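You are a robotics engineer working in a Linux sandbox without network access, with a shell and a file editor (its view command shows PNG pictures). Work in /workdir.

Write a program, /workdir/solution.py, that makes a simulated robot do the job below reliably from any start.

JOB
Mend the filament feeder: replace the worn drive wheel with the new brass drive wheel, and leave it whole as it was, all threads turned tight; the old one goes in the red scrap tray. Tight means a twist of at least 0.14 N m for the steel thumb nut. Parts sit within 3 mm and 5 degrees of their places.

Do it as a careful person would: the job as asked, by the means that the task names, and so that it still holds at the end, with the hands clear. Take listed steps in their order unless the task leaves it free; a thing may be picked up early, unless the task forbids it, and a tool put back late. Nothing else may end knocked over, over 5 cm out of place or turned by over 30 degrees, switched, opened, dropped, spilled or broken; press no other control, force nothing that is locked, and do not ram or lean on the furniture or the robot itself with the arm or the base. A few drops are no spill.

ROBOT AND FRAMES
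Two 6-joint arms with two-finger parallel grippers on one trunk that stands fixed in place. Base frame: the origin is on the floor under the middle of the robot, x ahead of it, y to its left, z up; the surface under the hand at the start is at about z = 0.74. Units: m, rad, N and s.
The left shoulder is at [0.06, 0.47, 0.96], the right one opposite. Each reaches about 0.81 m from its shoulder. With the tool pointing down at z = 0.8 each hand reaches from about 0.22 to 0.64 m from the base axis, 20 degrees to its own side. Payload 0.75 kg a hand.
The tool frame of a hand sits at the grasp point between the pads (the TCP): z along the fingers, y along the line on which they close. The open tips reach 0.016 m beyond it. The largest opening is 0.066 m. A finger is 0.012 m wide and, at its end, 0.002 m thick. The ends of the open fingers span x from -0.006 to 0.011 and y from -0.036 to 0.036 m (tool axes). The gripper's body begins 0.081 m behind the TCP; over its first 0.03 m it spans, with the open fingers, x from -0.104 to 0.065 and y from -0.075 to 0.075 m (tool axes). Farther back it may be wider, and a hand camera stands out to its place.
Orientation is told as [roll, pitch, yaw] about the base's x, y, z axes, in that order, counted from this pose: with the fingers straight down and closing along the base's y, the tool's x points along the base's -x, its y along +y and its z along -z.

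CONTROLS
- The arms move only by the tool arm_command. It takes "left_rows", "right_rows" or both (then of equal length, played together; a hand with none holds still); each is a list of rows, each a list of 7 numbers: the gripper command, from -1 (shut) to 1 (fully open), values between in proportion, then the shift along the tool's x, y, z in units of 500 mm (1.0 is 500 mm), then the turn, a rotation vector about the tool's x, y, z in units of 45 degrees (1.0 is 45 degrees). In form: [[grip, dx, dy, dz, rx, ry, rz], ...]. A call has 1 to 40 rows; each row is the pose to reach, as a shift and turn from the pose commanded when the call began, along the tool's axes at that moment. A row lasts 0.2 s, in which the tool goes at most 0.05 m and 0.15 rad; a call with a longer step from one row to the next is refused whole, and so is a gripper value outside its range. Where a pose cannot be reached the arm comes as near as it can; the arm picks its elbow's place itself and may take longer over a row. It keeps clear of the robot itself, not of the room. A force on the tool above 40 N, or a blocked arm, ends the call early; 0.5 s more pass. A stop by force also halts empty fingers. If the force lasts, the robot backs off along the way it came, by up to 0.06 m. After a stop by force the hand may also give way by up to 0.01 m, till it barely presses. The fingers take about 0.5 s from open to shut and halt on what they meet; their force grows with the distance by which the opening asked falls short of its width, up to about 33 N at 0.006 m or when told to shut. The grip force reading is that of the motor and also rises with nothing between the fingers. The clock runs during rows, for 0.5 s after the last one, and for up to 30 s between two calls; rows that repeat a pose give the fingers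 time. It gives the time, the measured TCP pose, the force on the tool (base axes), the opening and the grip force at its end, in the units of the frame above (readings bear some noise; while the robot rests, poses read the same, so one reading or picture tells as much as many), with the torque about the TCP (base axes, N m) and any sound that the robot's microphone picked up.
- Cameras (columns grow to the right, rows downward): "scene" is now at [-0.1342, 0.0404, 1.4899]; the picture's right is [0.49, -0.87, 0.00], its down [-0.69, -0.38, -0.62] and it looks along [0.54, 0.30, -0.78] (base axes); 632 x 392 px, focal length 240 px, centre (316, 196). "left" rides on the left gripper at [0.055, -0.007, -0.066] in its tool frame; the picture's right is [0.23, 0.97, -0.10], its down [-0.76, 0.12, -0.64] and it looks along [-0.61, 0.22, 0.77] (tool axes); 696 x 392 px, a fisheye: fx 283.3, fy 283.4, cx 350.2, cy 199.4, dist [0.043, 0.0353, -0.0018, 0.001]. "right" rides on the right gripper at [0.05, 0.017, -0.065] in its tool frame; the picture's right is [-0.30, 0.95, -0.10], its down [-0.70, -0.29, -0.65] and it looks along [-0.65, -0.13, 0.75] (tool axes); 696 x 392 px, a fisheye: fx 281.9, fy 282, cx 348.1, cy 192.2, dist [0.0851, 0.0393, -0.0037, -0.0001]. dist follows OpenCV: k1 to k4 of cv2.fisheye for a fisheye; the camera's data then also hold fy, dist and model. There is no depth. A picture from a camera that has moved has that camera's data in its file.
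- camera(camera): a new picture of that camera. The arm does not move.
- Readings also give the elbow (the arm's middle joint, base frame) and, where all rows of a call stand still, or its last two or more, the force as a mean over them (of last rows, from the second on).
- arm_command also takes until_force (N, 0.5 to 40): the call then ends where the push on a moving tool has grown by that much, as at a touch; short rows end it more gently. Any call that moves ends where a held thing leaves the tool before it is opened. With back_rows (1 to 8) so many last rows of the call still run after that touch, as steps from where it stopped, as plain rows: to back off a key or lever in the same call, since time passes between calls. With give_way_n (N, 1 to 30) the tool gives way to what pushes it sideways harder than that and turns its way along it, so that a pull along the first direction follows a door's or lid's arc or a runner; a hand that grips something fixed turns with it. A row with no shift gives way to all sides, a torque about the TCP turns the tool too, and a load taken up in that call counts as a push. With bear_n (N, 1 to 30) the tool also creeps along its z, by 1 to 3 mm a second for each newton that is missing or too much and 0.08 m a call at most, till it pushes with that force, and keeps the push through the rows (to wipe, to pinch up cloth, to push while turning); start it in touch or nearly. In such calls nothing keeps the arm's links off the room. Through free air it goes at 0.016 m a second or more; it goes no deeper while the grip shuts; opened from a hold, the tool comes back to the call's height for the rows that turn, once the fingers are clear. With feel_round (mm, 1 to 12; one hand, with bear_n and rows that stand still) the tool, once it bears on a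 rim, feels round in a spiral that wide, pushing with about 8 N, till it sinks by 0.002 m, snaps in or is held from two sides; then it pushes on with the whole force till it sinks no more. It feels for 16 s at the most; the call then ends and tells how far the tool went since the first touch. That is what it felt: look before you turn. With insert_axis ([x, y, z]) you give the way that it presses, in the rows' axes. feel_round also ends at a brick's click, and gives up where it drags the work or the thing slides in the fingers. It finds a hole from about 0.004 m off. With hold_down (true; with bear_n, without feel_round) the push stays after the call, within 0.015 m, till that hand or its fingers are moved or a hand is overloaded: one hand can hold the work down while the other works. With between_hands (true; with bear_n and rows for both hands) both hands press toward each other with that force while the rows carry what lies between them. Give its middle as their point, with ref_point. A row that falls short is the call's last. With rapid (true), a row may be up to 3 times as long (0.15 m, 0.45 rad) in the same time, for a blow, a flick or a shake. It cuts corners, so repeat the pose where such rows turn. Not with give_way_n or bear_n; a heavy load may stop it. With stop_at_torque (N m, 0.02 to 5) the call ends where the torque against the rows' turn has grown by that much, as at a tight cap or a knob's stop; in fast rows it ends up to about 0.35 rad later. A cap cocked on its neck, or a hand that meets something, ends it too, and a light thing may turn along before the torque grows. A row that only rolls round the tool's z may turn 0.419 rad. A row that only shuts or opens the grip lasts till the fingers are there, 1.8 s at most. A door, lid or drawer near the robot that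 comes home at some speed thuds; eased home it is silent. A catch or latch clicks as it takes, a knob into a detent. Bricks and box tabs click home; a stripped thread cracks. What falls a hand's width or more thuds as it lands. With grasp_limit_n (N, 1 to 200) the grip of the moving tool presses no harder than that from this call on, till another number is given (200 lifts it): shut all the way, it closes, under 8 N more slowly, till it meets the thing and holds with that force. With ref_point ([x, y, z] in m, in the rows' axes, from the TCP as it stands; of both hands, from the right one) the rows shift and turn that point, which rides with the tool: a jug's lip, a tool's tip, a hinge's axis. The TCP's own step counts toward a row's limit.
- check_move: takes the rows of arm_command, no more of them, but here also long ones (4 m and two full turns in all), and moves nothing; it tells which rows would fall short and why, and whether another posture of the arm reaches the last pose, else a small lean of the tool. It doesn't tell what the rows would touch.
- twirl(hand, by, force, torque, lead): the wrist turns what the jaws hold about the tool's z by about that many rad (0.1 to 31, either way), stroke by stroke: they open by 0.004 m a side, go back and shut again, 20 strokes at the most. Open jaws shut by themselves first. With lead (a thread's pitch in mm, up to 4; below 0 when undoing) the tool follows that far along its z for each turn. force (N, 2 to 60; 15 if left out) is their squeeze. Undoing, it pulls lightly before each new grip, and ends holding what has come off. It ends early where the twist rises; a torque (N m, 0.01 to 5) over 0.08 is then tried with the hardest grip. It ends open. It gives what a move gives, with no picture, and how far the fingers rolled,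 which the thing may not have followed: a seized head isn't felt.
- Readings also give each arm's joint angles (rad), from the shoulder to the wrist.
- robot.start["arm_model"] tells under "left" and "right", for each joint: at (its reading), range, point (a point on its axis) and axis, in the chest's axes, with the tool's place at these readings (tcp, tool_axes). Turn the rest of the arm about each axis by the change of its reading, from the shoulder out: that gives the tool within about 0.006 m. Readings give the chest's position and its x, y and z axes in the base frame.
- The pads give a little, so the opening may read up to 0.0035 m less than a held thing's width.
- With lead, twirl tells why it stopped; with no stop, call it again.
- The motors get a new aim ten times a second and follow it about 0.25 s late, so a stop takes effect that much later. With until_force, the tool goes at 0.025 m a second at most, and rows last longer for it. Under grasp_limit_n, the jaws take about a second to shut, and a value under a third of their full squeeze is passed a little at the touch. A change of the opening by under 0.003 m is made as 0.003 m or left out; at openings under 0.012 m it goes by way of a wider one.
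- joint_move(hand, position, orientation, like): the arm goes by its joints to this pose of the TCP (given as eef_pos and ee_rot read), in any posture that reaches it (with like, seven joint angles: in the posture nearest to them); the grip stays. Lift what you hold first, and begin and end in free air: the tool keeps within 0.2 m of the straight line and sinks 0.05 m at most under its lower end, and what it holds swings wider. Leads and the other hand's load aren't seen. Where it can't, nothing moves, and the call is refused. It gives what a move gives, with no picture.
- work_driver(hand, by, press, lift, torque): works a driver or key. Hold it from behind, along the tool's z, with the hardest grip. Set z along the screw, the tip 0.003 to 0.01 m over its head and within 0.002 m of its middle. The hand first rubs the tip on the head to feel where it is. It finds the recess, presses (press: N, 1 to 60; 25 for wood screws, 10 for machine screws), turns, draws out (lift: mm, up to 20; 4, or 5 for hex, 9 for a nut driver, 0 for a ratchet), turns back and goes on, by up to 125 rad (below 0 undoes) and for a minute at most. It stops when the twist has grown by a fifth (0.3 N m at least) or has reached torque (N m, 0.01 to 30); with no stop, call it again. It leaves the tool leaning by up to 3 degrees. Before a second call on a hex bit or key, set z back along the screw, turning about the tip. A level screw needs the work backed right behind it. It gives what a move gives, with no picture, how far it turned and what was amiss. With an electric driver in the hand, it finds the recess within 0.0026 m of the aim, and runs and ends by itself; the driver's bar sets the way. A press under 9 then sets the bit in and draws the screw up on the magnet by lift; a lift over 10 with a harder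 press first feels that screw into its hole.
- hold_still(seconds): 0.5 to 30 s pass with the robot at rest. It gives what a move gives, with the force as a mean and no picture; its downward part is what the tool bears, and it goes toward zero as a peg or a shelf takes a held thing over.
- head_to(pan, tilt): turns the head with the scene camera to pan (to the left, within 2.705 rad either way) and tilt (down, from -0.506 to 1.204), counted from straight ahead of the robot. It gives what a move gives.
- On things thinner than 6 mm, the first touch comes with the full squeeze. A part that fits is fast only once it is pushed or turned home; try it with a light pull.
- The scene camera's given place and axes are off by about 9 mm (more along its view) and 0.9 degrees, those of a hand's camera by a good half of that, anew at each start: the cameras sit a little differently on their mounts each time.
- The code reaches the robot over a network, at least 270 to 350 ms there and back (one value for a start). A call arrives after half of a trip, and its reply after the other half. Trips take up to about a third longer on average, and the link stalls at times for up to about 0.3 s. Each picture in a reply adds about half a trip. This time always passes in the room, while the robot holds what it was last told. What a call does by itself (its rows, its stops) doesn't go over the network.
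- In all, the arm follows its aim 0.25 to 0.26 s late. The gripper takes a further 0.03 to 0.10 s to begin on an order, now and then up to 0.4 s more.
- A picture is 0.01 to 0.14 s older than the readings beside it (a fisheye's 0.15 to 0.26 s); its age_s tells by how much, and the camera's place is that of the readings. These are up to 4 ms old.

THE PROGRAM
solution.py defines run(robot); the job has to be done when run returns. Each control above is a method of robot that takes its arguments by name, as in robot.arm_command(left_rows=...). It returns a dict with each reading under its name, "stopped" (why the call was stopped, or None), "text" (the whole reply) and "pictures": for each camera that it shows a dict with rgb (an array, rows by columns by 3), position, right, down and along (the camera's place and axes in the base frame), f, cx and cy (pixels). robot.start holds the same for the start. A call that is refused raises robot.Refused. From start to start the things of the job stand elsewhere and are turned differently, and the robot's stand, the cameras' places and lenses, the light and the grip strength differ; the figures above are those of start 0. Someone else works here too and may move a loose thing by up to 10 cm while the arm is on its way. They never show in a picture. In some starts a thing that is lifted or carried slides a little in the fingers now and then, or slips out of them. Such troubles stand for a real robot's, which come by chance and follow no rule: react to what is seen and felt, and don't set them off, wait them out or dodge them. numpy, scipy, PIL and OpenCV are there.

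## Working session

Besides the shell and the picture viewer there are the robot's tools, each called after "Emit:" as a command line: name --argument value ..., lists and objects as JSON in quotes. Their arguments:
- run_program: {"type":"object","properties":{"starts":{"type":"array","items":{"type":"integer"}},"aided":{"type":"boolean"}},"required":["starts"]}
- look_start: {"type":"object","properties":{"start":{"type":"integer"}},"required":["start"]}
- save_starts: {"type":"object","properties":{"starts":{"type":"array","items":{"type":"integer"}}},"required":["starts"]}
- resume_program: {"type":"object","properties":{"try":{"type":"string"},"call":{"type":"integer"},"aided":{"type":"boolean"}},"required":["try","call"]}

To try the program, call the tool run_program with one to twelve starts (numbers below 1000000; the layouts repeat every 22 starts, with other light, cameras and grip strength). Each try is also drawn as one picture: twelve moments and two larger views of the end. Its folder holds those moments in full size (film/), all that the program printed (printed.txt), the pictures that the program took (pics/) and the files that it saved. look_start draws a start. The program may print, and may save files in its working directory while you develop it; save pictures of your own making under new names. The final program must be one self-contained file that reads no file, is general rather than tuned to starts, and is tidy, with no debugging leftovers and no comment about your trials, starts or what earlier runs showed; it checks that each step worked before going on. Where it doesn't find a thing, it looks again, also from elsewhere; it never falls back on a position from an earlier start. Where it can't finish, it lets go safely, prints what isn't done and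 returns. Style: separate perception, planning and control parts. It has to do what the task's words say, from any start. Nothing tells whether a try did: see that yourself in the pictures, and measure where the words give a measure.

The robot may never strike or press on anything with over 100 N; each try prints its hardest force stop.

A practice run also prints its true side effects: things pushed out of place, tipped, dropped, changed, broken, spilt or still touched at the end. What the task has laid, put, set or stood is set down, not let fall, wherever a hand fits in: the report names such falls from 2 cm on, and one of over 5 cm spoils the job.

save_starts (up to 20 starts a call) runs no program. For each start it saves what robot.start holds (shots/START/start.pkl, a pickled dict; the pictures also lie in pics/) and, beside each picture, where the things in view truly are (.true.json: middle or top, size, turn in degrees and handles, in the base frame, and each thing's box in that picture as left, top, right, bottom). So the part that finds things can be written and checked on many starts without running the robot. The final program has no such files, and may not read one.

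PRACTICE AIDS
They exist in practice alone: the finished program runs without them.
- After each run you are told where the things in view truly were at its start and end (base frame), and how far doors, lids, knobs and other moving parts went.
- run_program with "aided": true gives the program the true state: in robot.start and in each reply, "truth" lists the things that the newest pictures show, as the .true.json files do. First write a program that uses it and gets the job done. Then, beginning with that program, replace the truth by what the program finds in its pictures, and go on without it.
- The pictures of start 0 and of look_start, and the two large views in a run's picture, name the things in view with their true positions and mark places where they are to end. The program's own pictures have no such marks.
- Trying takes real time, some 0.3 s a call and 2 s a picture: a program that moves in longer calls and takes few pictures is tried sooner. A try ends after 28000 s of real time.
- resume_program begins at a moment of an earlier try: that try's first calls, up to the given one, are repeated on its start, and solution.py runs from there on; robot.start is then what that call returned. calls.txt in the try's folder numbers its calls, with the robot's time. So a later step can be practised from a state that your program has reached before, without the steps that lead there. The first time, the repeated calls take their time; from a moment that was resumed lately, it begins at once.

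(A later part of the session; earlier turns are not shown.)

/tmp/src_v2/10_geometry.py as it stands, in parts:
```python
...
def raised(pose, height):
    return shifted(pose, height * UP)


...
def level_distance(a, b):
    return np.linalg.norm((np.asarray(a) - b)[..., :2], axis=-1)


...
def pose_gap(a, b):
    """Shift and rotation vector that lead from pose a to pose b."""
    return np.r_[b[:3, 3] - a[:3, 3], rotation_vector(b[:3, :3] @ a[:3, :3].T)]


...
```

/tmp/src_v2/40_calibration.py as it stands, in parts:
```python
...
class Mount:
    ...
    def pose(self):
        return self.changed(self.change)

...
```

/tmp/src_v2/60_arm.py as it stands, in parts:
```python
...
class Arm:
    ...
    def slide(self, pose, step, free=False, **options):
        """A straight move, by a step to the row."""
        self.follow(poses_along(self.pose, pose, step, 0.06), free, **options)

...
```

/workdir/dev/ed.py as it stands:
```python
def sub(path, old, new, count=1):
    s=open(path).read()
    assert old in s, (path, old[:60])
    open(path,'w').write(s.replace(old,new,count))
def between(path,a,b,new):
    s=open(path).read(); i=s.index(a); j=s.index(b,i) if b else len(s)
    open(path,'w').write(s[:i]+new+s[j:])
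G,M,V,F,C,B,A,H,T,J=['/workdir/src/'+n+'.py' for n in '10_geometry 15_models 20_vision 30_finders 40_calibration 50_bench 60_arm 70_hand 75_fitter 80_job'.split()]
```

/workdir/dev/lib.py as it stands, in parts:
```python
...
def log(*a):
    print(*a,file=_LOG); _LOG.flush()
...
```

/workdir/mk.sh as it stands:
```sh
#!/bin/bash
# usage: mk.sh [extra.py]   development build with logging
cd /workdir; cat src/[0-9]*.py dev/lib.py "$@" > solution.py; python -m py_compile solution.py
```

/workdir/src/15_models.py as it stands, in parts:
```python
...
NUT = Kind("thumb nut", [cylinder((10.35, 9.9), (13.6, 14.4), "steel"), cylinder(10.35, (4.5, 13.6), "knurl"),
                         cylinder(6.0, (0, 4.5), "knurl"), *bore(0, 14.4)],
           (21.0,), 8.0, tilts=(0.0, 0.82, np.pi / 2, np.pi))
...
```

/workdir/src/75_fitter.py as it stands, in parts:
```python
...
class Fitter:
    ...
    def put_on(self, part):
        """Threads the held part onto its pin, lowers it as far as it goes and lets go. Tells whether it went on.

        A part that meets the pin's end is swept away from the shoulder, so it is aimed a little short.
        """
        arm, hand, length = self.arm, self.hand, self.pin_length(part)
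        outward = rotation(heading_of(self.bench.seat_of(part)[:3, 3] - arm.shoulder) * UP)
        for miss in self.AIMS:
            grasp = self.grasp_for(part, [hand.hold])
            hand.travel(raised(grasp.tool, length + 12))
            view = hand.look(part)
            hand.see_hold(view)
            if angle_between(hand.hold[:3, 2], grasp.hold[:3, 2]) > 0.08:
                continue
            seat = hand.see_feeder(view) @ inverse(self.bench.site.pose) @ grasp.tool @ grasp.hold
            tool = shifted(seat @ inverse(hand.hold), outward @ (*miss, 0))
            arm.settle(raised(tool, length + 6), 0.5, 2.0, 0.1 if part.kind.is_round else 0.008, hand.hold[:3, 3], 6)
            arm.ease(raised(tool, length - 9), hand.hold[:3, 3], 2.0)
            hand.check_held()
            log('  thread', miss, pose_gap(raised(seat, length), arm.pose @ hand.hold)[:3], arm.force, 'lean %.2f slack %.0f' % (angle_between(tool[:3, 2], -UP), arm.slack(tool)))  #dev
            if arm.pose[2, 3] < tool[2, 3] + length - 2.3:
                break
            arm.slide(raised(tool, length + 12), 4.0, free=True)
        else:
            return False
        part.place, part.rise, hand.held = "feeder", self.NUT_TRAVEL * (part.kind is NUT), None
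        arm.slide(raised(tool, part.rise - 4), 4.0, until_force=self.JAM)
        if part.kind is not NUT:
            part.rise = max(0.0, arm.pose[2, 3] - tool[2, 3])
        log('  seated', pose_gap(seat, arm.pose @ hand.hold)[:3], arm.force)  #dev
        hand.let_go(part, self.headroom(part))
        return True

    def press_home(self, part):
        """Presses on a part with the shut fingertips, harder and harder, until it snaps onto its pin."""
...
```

```bash
cd /workdir && grep -n "STEP install\|hold \|thread\|seated\|MISHAP" runs/042_start2028/log.txt | cut -c1-200 | tail -42; echo; grep -h "seated" runs/042_*/log.txt | cut -c1-120
```

```text
242:STEP install ['white gear'] call 260
253:  hold [ 1.7 -0.1  0.2 -1.8  5.6 -0.4] [2.1  1.7  1.91 1.93 1.53 1.42] 
256:  thread (-1, 0) [ 0.02 -0.26 -8.03] [-2.2  1.   1.3] lean 0.00 slack 73
257:  seated [ 0.07  0.11 -0.1 ] [-0.3 -0.5  5.4]
262:STEP install ['cover'] call 276
273:  hold [ 0.2  0.  -0.1  0.3 -1.2 -0.6] [2.31 2.12 2.12 2.12 2.12 2.12] 
276:  thread (-1, 0) [ 0.47 -0.38 -7.96] [-0.2  0.5  1. ] lean 0.00 slack 72
277:  seated [ 0.36 -0.71 -0.98] [ 0.8 -1.7  9.1]
282:STEP install ['thumb nut'] call 297
293:  hold [  0.    0.    0.1   0.6 -14.1  -0.6] [1.87 1.28 1.7  1.73 1.56 1.49] 
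296:  thread (-1, 0) [-0.3   0.35 -4.26] [-5.7  4.6  7. ] lean 0.01 slack 93
297:  seated [-0.27  0.31  4.52] [ 4.5 -4.   1.8]
352:STEP install ['thumb nut'] call 401
363:  hold [ -0.   -0.   -0.   -1.5 -13.1   0.3] [1.76 1.6  1.65 1.63 1.58 1.47] 
366:  thread (-1, 0) [ 0.12  0.15 -3.81] [-5.3  4.3  5.7] lean 0.01 slack 36
367:  seated [-0.05  0.04  4.79] [ 5.9 -4.3  6.5]
423:STEP install ['red hand wheel'] call 503
434:  hold [   0.4   -0.4    5.1  -15.7 -329.1    0.4] [1.01 1.69 1.66 1.66 1.61 1.26] SLID
437:  hold [ 0.   0.1 -0.1 -2.4 -3.1 -1.5] [1.83 1.51 1.65 1.64 1.65 1.64] 
440:  thread (-1, 0) [-1.06 -0.39 -1.44] [-5.   4.2  9.1] lean 0.34 slack 51
443:  hold [-0.1 -0.   0.  -2.1 -2.6 -1.8] [1.8  1.51 1.65 1.68 1.64 1.66] 
446:  thread (-2, 0) [-0.66 -0.33 -1.4 ] [-8.1  5.9  9.4] lean 0.34 slack 52
449:  hold [-0.2  0.1 -0.  -3.  -3.7 -2.1] [1.89 1.5  1.64 1.67 1.64 1.63] 
452:  thread (-1, 1.3) [1.38 0.55 3.08] [-8.2  5.6 12.2] lean 0.35 slack 50
455:  hold [-0.   0.  -0.  -3.  -3.9 -2. ] [1.85 1.53 1.65 1.67 1.65 1.64] 
458:  thread (-1, -1.3) [-0.69 -0.7  -1.84] [-8.5  6.2  7.7] lean 0.35 slack 49
461:  hold [-0.   0.  -0.  -2.  -6.4 -1.3] [1.84 1.53 1.66 1.67 1.65 1.64] 
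464:  thread (0.3, 0) [ 1.29 -0.82  2.44] [-6.1  4.2 11. ] lean 0.36 slack 47
467:  hold [-0.1 -0.  -0.  -2.  -4.  -1.3] [1.83 1.5  1.65 1.65 1.65 1.64] 
470:  thread (-2, 1.3) [-1.27  2.34  3.05] [-6.2  3.7 11.8] lean 0.36 slack 49
473:  hold [-0.1  0.   0.  -1.8 -4.9 -1. ] [1.82 1.54 1.64 1.64 1.62 1.63] 
476:  thread (-2, -1.3) [-1.05 -0.47 -1.8 ] [-5.7  4.7  7.5] lean 0.37 slack 48
479:  hold [-0.1  0.  -0.  -1.9 -3.6 -1. ] [1.84 1.49 1.55 1.61 1.66 1.63] 
482:  thread (-3.2, 0) [-1.37  0.93  2.76] [-8.4  4.7 12.7] lean 0.37 slack 49
485:  hold [ 0.  -0.  -0.  -2.5 -4.6 -0.2] [1.82 1.57 1.54 1.63 1.66 1.63] 
488:  thread (1.5, 0) [ 1.65 -1.26  2.77] [-9.6  7.1 12. ] lean 0.38 slack 44
491:  hold [ 0.7 -0.1  0.4 -0.9  4.2  0.4] [1.76 1.59 1.46 1.58 1.6  1.63] 
495:MISHAP the red hand wheel does not go onto its pin call 582 
496:STEP install ['red hand wheel'] call 586
507:  hold [ 0.2  0.  -0.7 -0.9 -4.4  0.2] [1.79 1.63 1.64 1.67 1.62 1.56] 
510:  thread (-1, 0) [-0.15  0.14 -6.61] [-5.   3.2  3.4] lean 0.01 slack 67
511:  seated [ 0.39 -0.02  1.11] [ 2.4 -1.1 11.1]

  seated [ 0.04  0.28 -0.27] [0.7 0.8 6.2]
  seated [-0.08  0.06 -0.47] [ 0.  -0.2  8.2]
  seated [-0.7   0.07 -0.67] [ 1.2 -0.1 10.1]
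  seated [ 0.05 -0.11  5.79] [ 0.6 -0.1 13.2]
  seated [-0.12 -0.13  6.17] [ 5.1 -2.8  3.3]
  seated [0.06 0.3  1.61] [-1.2  0.6 13.6]
  seated [0.97 0.04 0.37] [ 0.1 -1.4  4.3]
  seated [ 0.31 -0.29 -0.35] [-0.9  0.1  4.8]
  seated [-0.62  0.29  0.04] [ 8.3 -6.8  1.7]
  seated [0.39 0.01 4.94] [ 9.2 -5.6  0.2]
  seated [-0.05  0.11  4.02] [ 0.3 -1.   6.3]
  seated [ 0.58 -0.14  0.81] [ 5.3 -4.3  9.1]
  seated [ -9.29 -19.26   1.1 ] [-0.6 -5.6  3.3]
  seated [0.39 0.34 0.11] [ 2.6 -1.7 10.4]
  seated [ 0.49  0.01 -0.07] [-0.2  2.2  6.7]
  seated [ 0.57 -0.48  0.1 ] [ 7.2 -5.8  1.1]
  seated [-0.63  0.15  4.83] [-3.   2.9  5.1]
  seated [0.68 0.06 5.05] [ 6.5 -5.1  0.8]
  seated [0.05 0.11 0.86] [ 5.9 -3.8  1.1]
  seated [-0.13  1.24  0.88] [ 0.9 -0.2 11.8]
  seated [-0.36  0.5   0.15] [ 1.   0.1 12.4]
  seated [ 0.51 -0.12 -0.27] [ 6.4 -6.6  3.2]
  seated [-0.46  0.19  4.75] [ 4.5 -4.6  3.1]
  seated [-0.36  0.15  3.82] [ 6.6 -6.5  0.6]
  seated [-0.27  0.04  1.65] [ 5.9 -4.8  3.3]
  seated [-0.41  0.98  0.1 ] [1.1 0.5 7.5]
  seated [ 0.07  0.11 -0.1 ] [-0.3 -0.5  5.4]
  seated [ 0.36 -0.71 -0.98] [ 0.8 -1.7  9.1]
  seated [-0.27  0.31  4.52] [ 4.5 -4.   1.8]
  seated [-0.05  0.04  4.79] [ 5.9 -4.3  6.5]
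  seated [ 0.39 -0.02  1.11] [ 2.4 -1.1 11.1]
  seated [-0.17 -0.35 -0.31] [-0.3 -0.2  5.1]
  seated [ 0.4  -0.62 -0.27] [-0.7 -0.7  6. ]
  seated [ 0.26 -0.57 -0.5 ] [ 1.7 -1.7  6.4]
  seated [-0.5   0.08  4.39] [ 2.1 -2.2  0.1]
  seated [-0.18  0.12  4.32] [ 6.2 -8.1  0. ]
  seated [ 0.16 -0.11  0.72] [-4.7  4.7  2.4]
  seated [-0.14 -0.87 -0.63] [ 0.5 -1.   5.2]
  seated [ 0.23 -0.6   0.16] [ 2.6 -2.3 11.9]
  seated [-0.28 -0.2  -0.17] [ 8.6 -4.1  1. ]
  seated [ 0.85 -0.44  5.34] [ 3.2 -1.9  3.4]
  seated [ 0.74 -1.06  5.41] [ 9.1 -7.2  0.6]
  seated [ 1.1  -0.66  1.67] [ 6.6 -3.2  2.2]
  seated [0.53 0.29 0.29] [ 3.1 -0.3 11.5]
  seated [0.45 0.15 0.78] [1.7 0.5 9.9]
  seated [-0.14 -0.72 -0.25] [ 7.1 -6.3  1.7]
  seated [-0.38  0.6   5.23] [ 5.9 -4.5  2.5]
  seated [-0.3   0.84  4.36] [ 5.8 -5.3  2. ]
  seated [ 0.26 -0.3   1.73] [ 7.2 -6.9  1.7]
  seated [-0.25 -0.15 -0.06] [-0.3  1.2  8.4]
  seated [ 0.8  -0.36 -0.15] [-0.2 -0.7  7.8]
  seated [ 0.6  -0.3  -0.36] [ 5.1 -2.2  1.2]
  seated [-0.75 -0.42  5.28] [ 5.1 -2.1  1.9]
  seated [-0.75  0.12  5.84] [ 3.9 -3.6  3.6]
  seated [-0.09  0.02  2.13] [ 3.9 -1.5  4.7]
  seated [0.44 1.38 1.31] [-1.   2.9 12.3]
  seated [-0.09  0.11  0.13] [ 1.2 -1.6  6.4]
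  seated [ 0.14  0.25 -0.36] [ 7.8 -4.9  0.8]
  seated [ 0.07 -0.22  5.34] [ 3.6 -4.1  5.7]
  seated [-0.27 -0.2   5.03] [ 0.9 -1.7  7.5]
  seated [ 0.44 -0.45  1.24] [ 6.7 -5.4  2.9]
```

```bash
cd /workdir && cat > dev/thr.py <<'E'
import glob,re,collections,sys
import numpy as np
rows=[]
for f in sorted(glob.glob('/workdir/runs/*/log.txt')):
    run=f.split('/')[-2]
    if int(run[:3])<int(sys.argv[1]): continue
    cur=None
    for l in open(f):
        if l.startswith('STEP'):
            if cur and cur['t']: rows.append(cur)
            cur={'run':run,'name':l.split('[')[1].split(']')[0],'t':[],'h':[],'seat':None,'mis':None,'lean':None} if 'install' in l else None
        elif cur is not None:
            if l.startswith('  hold'):
                sc=np.array(l.split('[')[2].split(']')[0].split(),float); cur['last']=(sc[0],sc.max(),'SLID' in l)
                if 'SLID' in l: cur['slid']=l.split('[')[1].split(']')[0].split()
            if l.startswith('  closing'): cur['lean']=l.split('lean')[1].split()[0]; cur.pop('slid',None)
            if l.startswith('  thread'):
                cur['t'].append(float(l.split('[')[1].split(']')[0].split()[2])); cur['h'].append(cur['last'])
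            if l.startswith('  seated'): cur['seat']=np.array(l.split('[')[1].split(']')[0].split(),float)
            if l.startswith('MISHAP'): cur['mis']=l[7:60].strip()
    if cur and cur['t']: rows.append(cur)
print(len(rows), collections.Counter(len(r['t']) for r in rows))
for r in rows:
    if len(r['t'])>1 or r['mis'] or r.get('slid'): print(r['run'],r['name'],'lean',r['lean'],r['t'],'ev %.2f/%.2f'%r['h'][0][:2],r.get('slid'),r['seat'],r['mis'])
for n in set(r['name'] for r in rows):
    e=np.array([r['h'][0][1] for r in rows if r['name']==n and len(r['t'])==1]); print(n,len(e),np.percentile(e,[0,5,50,100]))
s=np.array([np.hypot(*r['seat'][:2]) for r in rows if r['seat'] is not None]); print(np.sort(s)[-12:].round(1))
E
python dev/thr.py 28
```

```text
216 Counter({1: 174, 2: 23, 4: 8, 3: 8, 6: 1, 5: 1, 9: 1})
030_start1 'brass drive wheel' lean 0.00 [-7.19] ev 1.97/1.97 None [-0.02 -0.53 -0.47] the brass drive wheel did not sit down on its seat ca
030_start1 'thumb nut' lean 0.10 [0.94, -2.61] ev 1.70/1.70 None [-1.02  0.84  6.01] None
030_start13 'cover' lean 0.00 [0.27, -9.2] ev 2.30/2.30 None [ 0.91 -0.42 -0.9 ] None
030_start17 'white gear' lean 0.05 [-0.36, -8.21] ev 2.03/2.03 None [-0.14 -0.2  -0.29] None
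030_start17 'thumb nut' lean 0.15 [0.29, -0.02, -0.34, -3.35] ev 1.80/1.80 None [0.38 0.19 4.97] None
030_start4 'brass drive wheel' lean 0.00 [-11.35] ev 1.36/1.88 ['-0.6', '-0.1', '5.4', '-0.3', '-15.4', '-1.1'] [ 0.11 -0.32 -0.33] None
030_start5 'brass drive wheel' lean 0.05 [3.6, -7.39] ev 2.07/2.07 None [0.06 1.83 2.51] None
030_start5 'thumb nut' lean 0.00 [-0.01, -4.28] ev 1.83/1.83 None [ 0.18 -0.35  4.65] None
030_start5 'thumb nut' lean 0.22 [-0.81, -5.07] ev 1.75/1.75 ['-0.1', '0.2', '1.1', '0.6', '90.', '1.4'] [0.44 0.1  3.99] None
030_start5 'red hand wheel' lean 0.05 [0.83, 0.04, 0.87, -6.37] ev 1.79/1.79 None [ 0.09 -0.07  1.36] None
030_start6 'thumb nut' lean 0.00 [0.3, -4.7] ev 1.92/1.92 None [ 0.01 -0.1   3.8 ] None
030_start6 'thumb nut' lean 0.22 [0.79, 0.53, -0.67, -1.03, -0.92, -3.66] ev 1.66/1.66 ['1.5', '0.1', '-0.5', '0.8', '197.8', '-0.9'] [1.33 0.36 4.65] None
030_start6 'red hand wheel' lean 0.10 [1.27, -6.2] ev 1.76/1.76 None [-0.08 -0.08  1.5 ] None
031_start0 'brass drive wheel' lean 0.00 [-8.87] ev 2.06/2.06 None [0.18 0.41 0.67] the brass drive wheel did not sit down on its seat ca
031_start0 'thumb nut' lean 0.00 [0.21, -3.82] ev 1.81/1.81 None [-0.45 -0.43  5.11] None
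031_start0 'red hand wheel' lean 0.00 [1.64, 1.2, -6.67] ev 1.72/1.72 None [ 0.23 -0.23  1.57] None
031_start2 'thumb nut' lean 0.00 [0.74, -3.82] ev 1.83/1.83 None [-0.62  0.02  4.56] None
031_start2 'thumb nut' lean 0.05 [0.09, -4.77] ev 1.38/1.38 None [-0.2  -0.16  3.81] None
031_start4 'brass drive wheel' lean 0.00 [2.39, 2.62, 2.04, -9.24] ev 2.10/2.10 None [-0.13  1.87  1.46] None
031_start4 'white gear' lean 0.00 [1.03, -8.46] ev 1.81/1.91 ['-0.7', '-0.1', '4.1', '3.6', '54.9', '-3.2'] [ 0.35 -0.08  0.43] None
031_start4 'cover' lean 0.00 [0.82, -10.64] ev 2.30/2.30 None [ 0.69 -0.02  2.35] None
031_start4 'red hand wheel' lean 0.00 [-0.09, -7.07] ev 1.82/1.82 None [ 0.2  -0.11  0.87] None
031_start6 'brass drive wheel' lean 0.15 [2.07, 1.8, 1.67, -9.59] ev 2.10/2.10 None [0.98 0.7  0.48] None
031_start6 'cover' lean 0.15 [0.85, -7.59] ev 2.31/2.31 None [ 1.04 -0.93  0.35] None
031_start6 'thumb nut' lean 0.00 [1.36, 0.19, 0.35, -4.09] ev 1.93/1.93 None [-0.54  0.59  4.27] None
031_start6 'thumb nut' lean 0.22 [0.82, 0.39, -4.09] ev 1.72/1.72 None [-0.04  0.78  4.13] None
031_start6 'red hand wheel' lean 0.10 [2.18, 2.17, 1.41, -5.68] ev 1.76/1.76 None [0.19 0.11 1.81] None
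031_start7 'white gear' lean 0.15 [0.19, 0.54, -8.39] ev 2.13/2.13 None [0.31 0.81 0.44] None
031_start7 'cover' lean 0.15 [0.51, 0.29, 0.55, -9.71] ev 2.29/2.29 None [ 0.37  0.45 -0.36] None
031_start7 'thumb nut' lean 0.00 [-4.08] ev 1.63/1.69 ['-0.3', '0.1', '4.', '-2.9', '-36.1', '-0.6'] [ 0.49 -1.24  4.77] None
031_start7 'thumb nut' lean 0.30 [0.28, 0.09, -3.79] ev 1.69/1.69 None [ 0.24 -0.46  4.81] None
031_start7 'red hand wheel' lean 0.10 [1.52, 0.83, 0.05, -6.35] ev 1.74/1.74 None [ 0.06 -0.28  1.29] None
031_start8 'brass drive wheel' lean 0.00 [0.08, -9.36] ev 1.97/1.97 None [ 0.12 -0.39 -0.48] None
031_start8 'thumb nut' lean 0.00 [-0.12, -4.5] ev 1.88/1.88 None [-0.07 -0.24  3.9 ] None
035_start445 'white gear' lean 0.05 [0.74, -6.48] ev 2.15/2.15 None [-0.2  -0.    0.25] None
035_start446 'thumb nut' lean 0.22 [-0.6, 0.24, -4.32] ev 1.69/1.69 None [-0.48  0.64  3.68] None
035_start454 'red hand wheel' lean 0.22 [1.84, 0.26, -6.11] ev 1.74/1.74 None [0.01 0.07 1.48] None
035_start455 'thumb nut' lean 0.00 [0.38, -3.39] ev 1.85/1.85 None [-0.63  0.36  5.42] None
035_start458 'white gear' lean 0.15 [0.91, 1.07, -8.91] ev 2.05/2.05 None [-0.62 -0.22  0.08] None
035_start459 'thumb nut' lean 0.00 [1.14, -4.21] ev 1.85/1.85 None [-0.69  0.42  4.23] None
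042_start113 'white gear' lean 0.10 [0.37, -8.46] ev 2.12/2.12 None [ 0.31 -0.29 -0.35] None
042_start2003 'brass drive wheel' lean 0.32 [2.07, -1.52, -2.03, -1.58, -3.14] ev 1.48/1.48 ['-0.2', '1.4', '1.1', '-46.7', '22.5', '-15.3'] [ -9.29 -19.26   1.1 ] the brass drive wheel is not on its pin call 308
042_start2028 'red hand wheel' lean 0.00 [-1.44, -1.4, 3.08, -1.84, 2.44, 3.05, -1.8, 2.76, 2.77] ev 1.83/1.83 ['0.4', '-0.4', '5.1', '-15.7', '-329.1', '0.4'] None the red hand wheel does not go onto its pin call 582
042_start2031 'thumb nut' lean 0.00 [-0.04, -0.92, -4.27] ev 1.85/1.85 None [-0.5   0.08  4.39] None
042_start2031 'red hand wheel' lean 0.10 [0.81, -6.86] ev 1.81/1.81 None [ 0.16 -0.11  0.72] None
042_start220 'thumb nut' lean 0.00 [-0.23, -3.79] ev 1.79/1.79 None [-0.75 -0.42  5.28] None
'thumb nut' 52 [1.66   1.6955 1.795  2.01  ]
'brass drive wheel' 34 [1.77  1.873 2.08  2.19 ]
'red hand wheel' 27 [1.65  1.696 1.78  1.85 ]
'white gear' 30 [1.9   1.949 2.09  2.19 ]
'cover' 31 [2.23 2.29 2.31 2.34]
[ 1.3  1.3  1.4  1.4  1.4  1.5  1.8  1.9  2.1  2.3  2.4 21.4]
```

```bash
cd /workdir && cat src/15_models.py && grep -n "def holds_for" -A28 src/50_bench.py && sed -n 240,256p runs/042_start2003/log.txt | cut -c1-200
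```

```text
# ======================================================================================
# Models of the feeder, its parts and the hand. The feeder and its parts share one scale,
# which is measured; a part's origin is the middle of its underside.
# ======================================================================================

USUAL_SCALE, USUAL_TABLE = 0.97, 740.0
STUD, PIN_TOP = 48.0, 110.0
FINGERTIP, WIDEST = 16.0, 66.0


def bore(*faces, at=(0, 0)):
    """The dark mouths of a hole in faces at the given heights."""
    return [cylinder(2.7, (z - 0.05, z + 0.05), "hole", at) for z in faces]


def tube(near, far):
    angles = np.arange(8) * np.pi / 4
    rings = [np.c_[10 + 2 * np.cos(angles), np.full(8, y), 59 - 2 * np.sin(angles)] for y in sorted((near, far))]
    return Solid(*rings, "white")


def scaled(solids, scale, shift=(0, 0, 0), traced=True):
    return [Solid(*np.split((solid.corners + shift) * scale, 2), solid.material, solid.traced and traced)
            for solid in solids]


class Kind:
    """A kind of part, known by the colour of its first solid.

    While it stands upright, the jaws take it at its waist and no lower than its hem. They may close
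    on any of its widths. On a level floor it comes to rest at one of its tilts.
    """

    def __init__(self, name, solids, widths, waist, hem=1.0, tilts=(0.0,)):
        self.name, self.solids, self.widths, self.waist, self.hem, self.tilts = name, solids, widths, waist, hem, tilts
        self.material, self.is_round = solids[0].material, len(tilts) > 1
        self.corners = np.vstack([solid.corners for solid in solids if solid.material != "hole"])
        self.height, self.radius = self.corners[:, 2].max(), np.hypot(*self.corners[:, :2].T).max()

    def resting(self, tilt, scale):
        """Its pose on the floor over the origin, with its top tilted toward x."""
        axes = rotation((0, tilt, 0))
        return pose_of(-scale * np.array([axes[0, 2] * self.height / 2, 0, (self.corners @ axes[2]).min()]), axes)

    def nearest_tilt(self, pose):
        return min(self.tilts, key=lambda tilt: abs(tilt - tilt_of(pose)))

    def spins_freely(self, tilt):
        return self.is_round and abs(np.sin(tilt)) < 0.1


def drive_wheel(name, material):
    solids = [cylinder(9.0, (1, 9.5), material), cylinder((8.0, 9.0), (0, 1), material),
              cylinder(6.8, (9.5, 21.8), material), cylinder((6.8, 6.2), (21.8, 22.6), material), *bore(0, 22.6)]
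    return Kind(name, solids, (14.0, 18.0), 17.5, 12.5, (0.0, 1.72, np.pi))


NEW_WHEEL = drive_wheel("brass drive wheel", "brass")
WORN_WHEEL = drive_wheel("worn drive wheel", "worn")
GEAR = Kind("white gear", [cylinder(17.8, (1.5, 8.8), "white"), cylinder((16.3, 17.8), (0, 1.5), "white"),
                           cylinder(6.5, (8.8, 16.6), "white"), *bore(0, 16.6)],
            (34.5,), 5.2, tilts=(0.0, np.pi / 2, 2.55, np.pi))
NUT = Kind("thumb nut", [cylinder((10.35, 9.9), (13.6, 14.4), "steel"), cylinder(10.35, (4.5, 13.6), "knurl"),
                         cylinder(6.0, (0, 4.5), "knurl"), *bore(0, 14.4)],
           (21.0,), 8.0, tilts=(0.0, 0.82, np.pi / 2, np.pi))
KNOB = Kind("red hand wheel", [cylinder(13.45, (0, 12.4), "red"), cylinder(14.2, (1.3, 8.7), "red"),
                               cylinder((13.45, 12.6), (12.4, 13.6), "red"), *bore(0)],
            (27.5,), 6.0, tilts=(0.0, np.pi / 2, np.pi))
COVER_OUTLINE = [(59, -11), (59, 11), (25, 25), (-25, 25), (-59, 11), (-59, -11), (-25, -25), (25, -25)]
COVER = Kind("cover", [prism(COVER_OUTLINE, 0, 8, "yellow")] + [bore(8, at=(u, 0))[0] for u in (-STUD, 0, STUD)],
             (50.0,), 4.7, 0.5)

FRAME = [box((-80, 80), (-42, 42), (0, 5), "dark"), box((-59.6, 59.6), (-31.8, 31.8), (46, 54), "blue"),
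         box((-44, -1), (-21, 21), (5, 46), "motor", False), cylinder(2.5, (54, PIN_TOP), "pin", traced=False),
         cylinder(5.5, (54, 85), "pin", (-23, 0), False), box((10, 38), (-14, 14), (54, 66), "idler", False)]
for side in (-1, 1):
    FRAME += [cylinder(4.0, (54, 93), "post", (side * STUD, 0)), tube(side * 32, side * 50),
              cylinder(2.5, (93, PIN_TOP), "pin", (side * STUD, 0), False),
              box((5, 15), sorted((side * 16, side * 32)), (54, 63), "blue")]


class Tray:
    FLOOR, RIM = 4.0, 28.0

    def __init__(self, pose, size):
        self.pose, self.size = pose, size
        x, y = size / 2
        self.solids = [box(sorted((side * x, side * (x - 4))), (-y, y), (0, self.RIM), "red") for side in (1, -1)]
        self.solids += [box((-x, x), sorted((side * y, side * (y - 4))), (0, self.RIM), "red") for side in (1, -1)]
        self.solids += [box((-x, x), (-y, y), (0, self.FLOOR), "tray")]

    def holds(self, point):
        return bool((np.abs(transform(inverse(self.pose), point)[:2]) < self.size / 2 - 5).all())


def leaflet_solids(right, left):
    def ring(front, back, z):
        return np.array([(front, right, z), (back, right, z), (back, left, z), (front, left, z)])

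    return [Solid(ring(-3, 220, 0), ring(152, 175, 295), "paper", False)]


def finger_solids(gap):
    def ring(side, left, right, inner, outer, z):
        corners = np.array([(left, inner, z), (right, inner, z), (right, outer, z), (left, outer, z)])
        return ((corners + (0, gap / 2, 0)) * (1, side, 1))[::side]

    solids = []
    for side in (1, -1):
        solids += [Solid(ring(side, -12.2, 14.1, 2.84, 14.84, -14), ring(side, -1.9, 8.0, 0, 1.6, FINGERTIP), "finger"),
                   Solid(ring(side, -32, 28, 3, 33, -52), ring(side, -12.7, 14.6, 2.5, 15.8, -13), "finger", False)]
    return solids


def block_points(low, high, step):
    """Points on a tapering block whose ends are given as (x from, x to, y from, y to, z)."""
    points, layers = [], int(np.ceil(abs(high[4] - low[4]) / step))
    for layer, (x0, x1, y0, y1, z) in enumerate(np.linspace(low, high, layers + 1)):
        xs, ys = (np.linspace(a, b, int(np.ceil((b - a) / step)) + 1) for a, b in ((x0, x1), (y0, y1)))
        points += [(x, y, z) for x in xs for y in ys if layer in (0, layers) or x in (x0, x1) or y in (y0, y1)]
    return np.array(points)


FINGER_POINTS = np.vstack([block_points((-3, 9, 0, 2, FINGERTIP), (-13, 15, 2, 15, -14), 5),
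                           block_points((-13, 15, 2, 15, -14), (-28, 28, 3, 27, -52), 8)])
BODY_POINTS = np.vstack([block_points((-24, 24, -75, 75, -62), (-24, 24, -75, 75, -95), 10),
                         block_points((-106, -40, -24, 24, -81), (-106, -40, -24, 24, -135), 12),
                         block_points((-35, 35, -35, 35, -95), (-55, 55, -55, 55, -230), 35)])
CAMERA_POINTS = block_points((-12, 18, -13, 13, 7), (-12, 18, -13, 13, -18), 8)
TRUNK = box((-300, 178), (-650, 650), (0, 885), "trunk")


def hand_points(gap, camera):
    finger = FINGER_POINTS + (0, gap / 2, 0)
    return np.vstack([finger, finger * (1, -1, 1), BODY_POINTS, CAMERA_POINTS + camera])
196:def holds_for(kind, scale, tilt=0.0, pitches=PITCHES):
197-    """The ways to hold a part that rests at a tilt, each as the part's pose in the tool frame."""
198-    rest, holds = kind.resting(tilt, scale), []
199-    waist, hem = (kind.waist, kind.hem) if tilt < 0.1 else (7.0, 1.0)
200-    for pitch in pitches:
201-        for roll in (0.0,) if kind.spins_freely(tilt) and -pitch in pitches else (0.0, np.pi):
202-            axes, pad = tool_axes(0.0, pitch) @ rotation(roll * UP), transform(rest, scale * waist * UP)
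203-            pad[2] = max(pad[2], scale * hem + max(-axes[2] @ ((x, 0, FINGERTIP) - PAD) for x in (-2, 8)))
204-            holds.append(inverse(pose_of(pad - axes @ PAD, axes)) @ rest)
205-    return holds
206-
207-
208-def awkward_holds(kind, scale, tilt):
209-    """Holds for a part that is hard to get at.
210-
211-    The hand leans farther, or a little toward one finger, or takes a lying part by its ends.
212-    """
213-    holds, side = holds_for(kind, scale, tilt, tuple(np.arange(-9, 10) / 10)), 4.2 / kind.widths[0]
214-    up, middle = inverse(kind.resting(tilt, scale))[:3, 2], scale * kind.height / 2 * UP
215-    by_ends = [hold @ turned(np.eye(4), spin * up, middle) for hold in holds for spin in (np.pi / 2, -np.pi / 2)]
216-    return (holds + [turned(hold @ pose_of(-2.5 * up), (lean, 0, 0), PAD) for hold in holds for lean in (side, -side)]
217-            + (by_ends if abs(np.sin(tilt)) > 0.1 else []))
218-
219-
220-def opening_for(kind, scale):
221-    return min(WIDEST, scale * max(kind.widths) + 12)
222-
223-
224-class Grasp:
STEP install ['brass drive wheel'] call 257
  fetch loose tilt 0.00 lean 0.00
  travel 2.3
  travel 1.2
  look 38 left call 260 t 615  true [582. 145. 746.] tilt 0
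    cand *[581. 145. 736.] t0 s0.96/69 e2.06 | [581. 145. 736.] t0 s0.95/69 e1.93 | [579. 144. 758.] t180 s0.56/41 e1.36
  settle 0 True [ 0.   0.2 -0. ] [ 2. -3. -1.]
  settle 1 True [-0.  -0.3 -0.9] [-0. -0. -0.]
  closing brass drive wheel [0.04 0.35 0.88] lean 0.32 roll -0.95 slack 26
  gripped brass drive wheel gap 12.5 [-0.11  0.31  1.35]
  travel 2.7
  look 39 left call 266 t 632  true [501. 143. 861.] tilt 13
  hold [ 0.5 -0.8  0.4  1.7 -5.7  0.3] [1.48 1.35 1.39 1.37 1.17 0.95] 
  feeder [ 0.24  0.06 -0.   -1.17  0.27  0.33] sup 0.78 n 180
  settle 5 True [ 0.4 -0.  -0.3] [-2. -5.  2.]
  thread (-1, 0) [ 2.37 -1.67  2.07] [-6.1  4.9  9.7] lean 0.11 slack 63
  travel 0.8
```

```bash
cd /workdir && for r in runs/04[12]_* runs/035_*; do echo -n "${r##*/} "; grep -h "closing brass\|gripped brass\|closing worn\|gripped worn" $r/log.txt | sed 's/drive wheel//; s/roll.*//' | tr -s ' ' | tr '\n' ' ' | cut -c1-330; echo; done
```

```text
041_start5023 
042_start110  closing worn [-0.32 0.11 0.97] lean 0.00   gripped worn gap 12.8 [0.59 0.45 1.25]  closing brass [ 0.27 0.42 -0.32] lean 0.00   gripped brass gap 12.6 [-0.12 -0.49 -0.28] 

042_start113  closing worn [ 0.48 0.2 -0.44] lean 0.10   gripped worn gap 12.2 [ 0.24 -0.03 -0.46]  closing worn [-0.08 0.09 -0.77] lean 0.00   gripped worn gap 12.2 [-0.7 -1.31 -0.88]  closing brass [-0.47 -0.73 -0.59] lean 0.60   gripped brass gap 12.2 [-0.69 0.01 -0.29]  closing brass [-1.16 0.76 -0.49] lean 0.10   gripped brass gap 12.2 

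042_start2003  closing worn [ 0.07 0.1 -0.78] lean 0.00   gripped worn gap 12.5 [-0.18 0.23 -0.73]  closing worn [-0.36 -0.27 0.23] lean 0.50   gripped worn gap 12.5 [0.23 0.62 0.75]  closing brass [0.04 0.35 0.88] lean 0.32   gripped brass gap 12.5 [-0.11 0.31 1.35]  closing brass [-1.03 0.23 -1.96] lean 0.15   gripped brass gap 16.0 [-0.77 

042_start2023  closing worn [-0.45 1.05 -0.76] lean 0.10   gripped worn gap 11.8 [-0.16 0.85 -0.72]  closing worn [ 0.29 -0.25 -0.53] lean 0.00   gripped worn gap 11.8 [ 0.34 0.02 -0.61]  closing brass [ 0.48 -0.6 -0.1 ] lean 0.80   gripped brass gap 11.8 [ 0.22 -0.14 -0.16]  closing brass [ 0.4 0.58 -0.2 ] lean 0.10   gripped brass gap 11.8 

042_start2028  closing worn [-0.18 -0.46 0.2 ] lean 0.00   gripped worn gap 12.6 [-1.17 -0.41 0.03]  closing worn [ 0.05 0.21 -0.06] lean 0.22   gripped worn gap 12.6 [ 0.05 0.21 -0.06]  closing brass [ 0.18 -0.54 0.59] lean 0.00   gripped brass gap 12.6 [0.01 0.14 0.65] 

042_start2031  closing worn [ 0.25 -0.3 -0.82] lean 0.15   gripped worn gap 12.0 [ 0.2 0.02 -0.77]  closing worn [-0.54 -0.59 0.17] lean 0.00   gripped worn gap 12.0 [ 0.02 -0.82 0.25]  closing brass [ 0.52 -0.63 0.86] lean 0.00   gripped brass gap 12.0 [0.41 0.39 0.9 ]  closing brass [ 0.23 -0.25 0.29] lean 0.15   gripped brass gap 12.0 [ 0.

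042_start2037  closing worn [ 0.51 -0.54 -0.27] lean 0.00   gripped worn gap 11.8 [ 0.01 -0.57 -0.29]  closing worn [-0.43 -0.62 -0.49] lean 0.50   gripped worn gap 11.8 [ 0.77 -0.28 -0.23]  closing brass [-0.13 -0.59 -0.06] lean 0.00   gripped brass gap 11.8 [1.46 0.64 0.04]  closing brass [ 0.76 -0.37 0.18] lean 0.00   gripped brass gap 11.

042_start21  closing worn [ 0.43 -0.53 -0.8 ] lean 0.10   gripped worn gap 11.9 [ 0.17 -0.3 -0.78]  closing worn [-0.44 -0.56 0.07] lean 0.00   gripped worn gap 11.9 [ 0.55 -0.58 0.45]  closing brass [-0.65 -0.16 0.94] lean 0.30   gripped brass gap 11.9 [0.28 0.76 1.07]  closing brass [-0.07 0.51 0.77] lean 0.10   gripped brass gap 11.9 [-0

042_start220  closing worn [-0.59 0.19 0.84] lean 0.00   gripped worn gap 12.9 [-0.05 0.33 0.89]  closing brass [-0.57 -0.05 -0.03] lean 0.00   gripped brass gap 12.5 [-0.08 0.47 0.09] 

042_start221  closing worn [ 0.31 -0.36 1.47] lean 0.00   gripped worn gap 12.2 [ 0.29 -0.03 1.4 ]  closing worn [ 0.24 -0.67 -0.03] lean 0.50   gripped worn gap 12.1 [ 0.17 -0.62 -0.02]  closing brass [-0.66 -0.25 -0.46] lean 0.30   gripped brass gap 12.2 [-0.61 -0.17 -0.45] 

035_start441  closing worn [ 0.34 -0.48 0.57] lean 0.00   gripped worn gap 12.4 [-0.08 -0.34 0.56]  closing worn [-0.3 -0.31 0.96] lean 0.50   gripped worn gap 12.2 [-0.4 -0.01 1.14]  closing brass [-0.46 0.59 0.27] lean 0.32   gripped brass gap 13.0 [ 0.76 -0.89 1.98] 

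035_start443  closing worn [-0.69 0.39 0.22] lean 0.05   gripped worn gap 12.2 [-0. 0.29 0.55]  closing worn [ 0.34 0.35 -0.71] lean 0.00   gripped worn gap 12.2 [ 0.31 0.44 -0.67]  closing brass [-0.31 0.06 0.84] lean 0.60   gripped brass gap 12.2 [-0.29 0.08 0.91]  closing brass [ 0.76 -0.79 -0.17] lean 0.05   gripped brass gap 12.2 [ 0.28

035_start445  closing worn [-0.27 0.14 -0.38] lean 0.05   gripped worn gap 12.8 [-0. 0.5 -0.27]  closing brass [-0.08 -0.16 0.49] lean 0.70   gripped brass gap 12.6 [ 1.23 -1.14 1.91]  closing brass [-0.18 -0.3 -0.76] lean 0.05   gripped brass gap 12.8 [ 0.11 -0.39 -0.71] 

035_start446  closing worn [ 0.06 -0.49 0.18] lean 0.15   gripped worn gap 11.8 [ 0.52 -0.76 0.33]  closing worn [-0.59 -0.62 0.66] lean 0.00   gripped worn gap 12.0 [-1.15 -0.43 0.77]  closing brass [-0.18 -0.14 0.01] lean 0.15   gripped brass gap 12.0 [-0.22 0.19 0.91] 

035_start449  closing worn [-0.43 -0.01 -0.43] lean 0.22   gripped worn gap 11.9 [ 0.99 -0.03 -0.79]  closing worn [-0.34 -0.47 2.22] lean 0.00   gripped worn gap 11.9 [0.01 0.02 2.13]  closing brass [ 0.49 -0.32 0.46] lean 0.22   gripped brass gap 11.9 [ 0.49 -0.32 0.46] 

035_start450  closing worn [-0.13 0.56 0.08] lean 0.10   gripped worn gap 12.2 [-0.15 0.51 0.09]  closing worn [ 0.68 -0.13 -0.98] lean 0.22   gripped worn gap 12.2 [ 0.02 0.53 -0.64]  closing brass [-0.35 0.26 -0.82] lean 0.05   gripped brass gap 12.2 [-0.1 0.59 -0.92]  closing brass [0.42 0.32 0.1 ] lean 0.10   gripped brass gap 12.2 [0.42

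035_start451  closing worn [-0.19 0.11 -0.9 ] lean 0.10   gripped worn gap 12.8 [ 0.08 -0.19 -0.83]  closing worn [ 0.56 -0.12 0.31] lean 0.00   gripped worn gap 12.8 [0.43 0.07 0.35]  closing brass [0.52 0.17 0.53] lean 0.10   gripped brass gap 12.6 [0.56 0.53 0.58] 

035_start454  closing worn [0.28 0.03 0.63] lean 0.10   gripped worn gap 12.2 [ 0.55 -0.44 0.3 ]  closing worn [0.72 0.24 0.56] lean 0.05   gripped worn gap 12.2 [0.83 0.82 0.58]  closing brass [-0.44 -0.29 0.07] lean 0.00   gripped brass gap 12.2 [ 0.05 -0.1 0.1 ]  closing brass [-0.38 0.28 0.14] lean 0.10   gripped brass gap 12.0 [-0.17 0.

035_start455  closing worn [ 0.4 -0.38 -0.32] lean 0.00   gripped worn gap 12.6 [ 0.32 -0.7 -0.36]  closing worn [0.75 0.72 1.15] lean 0.15   gripped worn gap 12.6 [0.33 0.55 0.63]  closing brass [-0.43 0.47 -0.54] lean 0.00   gripped brass gap 12.4 [ 0.08 -0.08 -0.51] 

035_start456  closing worn [ 0.45 0.28 -0.19] lean 0.05   gripped worn gap 12.4 [ 0.15 -1.43 -0.33]  closing worn [-0.19 0.67 0.58] lean 0.22   gripped worn gap 12.4 [-0.33 0.79 0.6 ]  closing brass [0. 0.44 0.26] lean 0.22   gripped brass gap 12.4 [-0.88 -0.07 0.31]  closing brass [0.35 0.46 0.56] lean 0.05   gripped brass gap 12.4 [-0.16 1

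035_start458  closing worn [-0.88 0.03 0.08] lean 0.15   gripped worn gap 11.7 [-0.49 0.45 0.24]  closing worn [0.23 0.64 0.46] lean 0.15   gripped worn gap 11.7 [-0.03 0.97 0.58]  closing brass [-0.49 -0.31 -0.04] lean 0.00   gripped brass gap 11.7 [-0.56 -0.81 -0.05]  closing brass [ 0.64 -0.33 0.11] lean 0.15   gripped brass gap 11.7 [0.1

035_start459  closing worn [ 0.4 0.04 -0.74] lean 0.00   gripped worn gap 12.0 [ 1. 0.42 -0.48]  closing brass [0.47 0.4 1.11] lean 0.00   gripped brass gap 12.0 [0.95 0.8 1.98]  closing brass [ 0.07 0.18 -0.4 ] lean 0.00   gripped brass gap 12.0 [-0.34 -0.01 -0.42] 
grep: runs/041_start5023/log.txt: No such file or directory
```

```bash
cd /workdir && python - <<'E'
exec(open('dev/ed.py').read())
sub(M,"(14.0, 18.0), 17.5, 12.5,","(14.0, 18.0), 17.0, 12.0,")
sub(T,"""            if arm.pose[2, 3] < tool[2, 3] + length - 2.3:
""","""            if arm.pose[2, 3] < tool[2, 3] + length - (2.3 if part.kind is NUT else 3.8):
""")
sub(T,"""        arm.slide(raised(tool, part.rise - 4), 4.0, until_force=self.JAM)
        if part.kind is not NUT:
""","""        arm.slide(raised(tool, part.rise - 4), 4.0, until_force=self.JAM)
        if level_distance((arm.pose @ hand.hold)[:3, 3], seat[:3, 3]) > 6:
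            log('  beside', pose_gap(seat, arm.pose @ hand.hold)[:3], arm.force)  #dev
            part.place, hand.held = "hand", part
            arm.slide(raised(arm.pose, length + 12), 4.0, free=True)
            return False
        if part.kind is not NUT:
""")
sub(T,"""        A part that meets the pin's end is swept away from the shoulder, so it is aimed a little short.
""","""        A part that meets the pin's end is swept away from the shoulder, so it is aimed a little short.
        One that comes down beside the pin is kept in the hand.
""")
E
./mk.sh && echo ok
```

```text
ok
```

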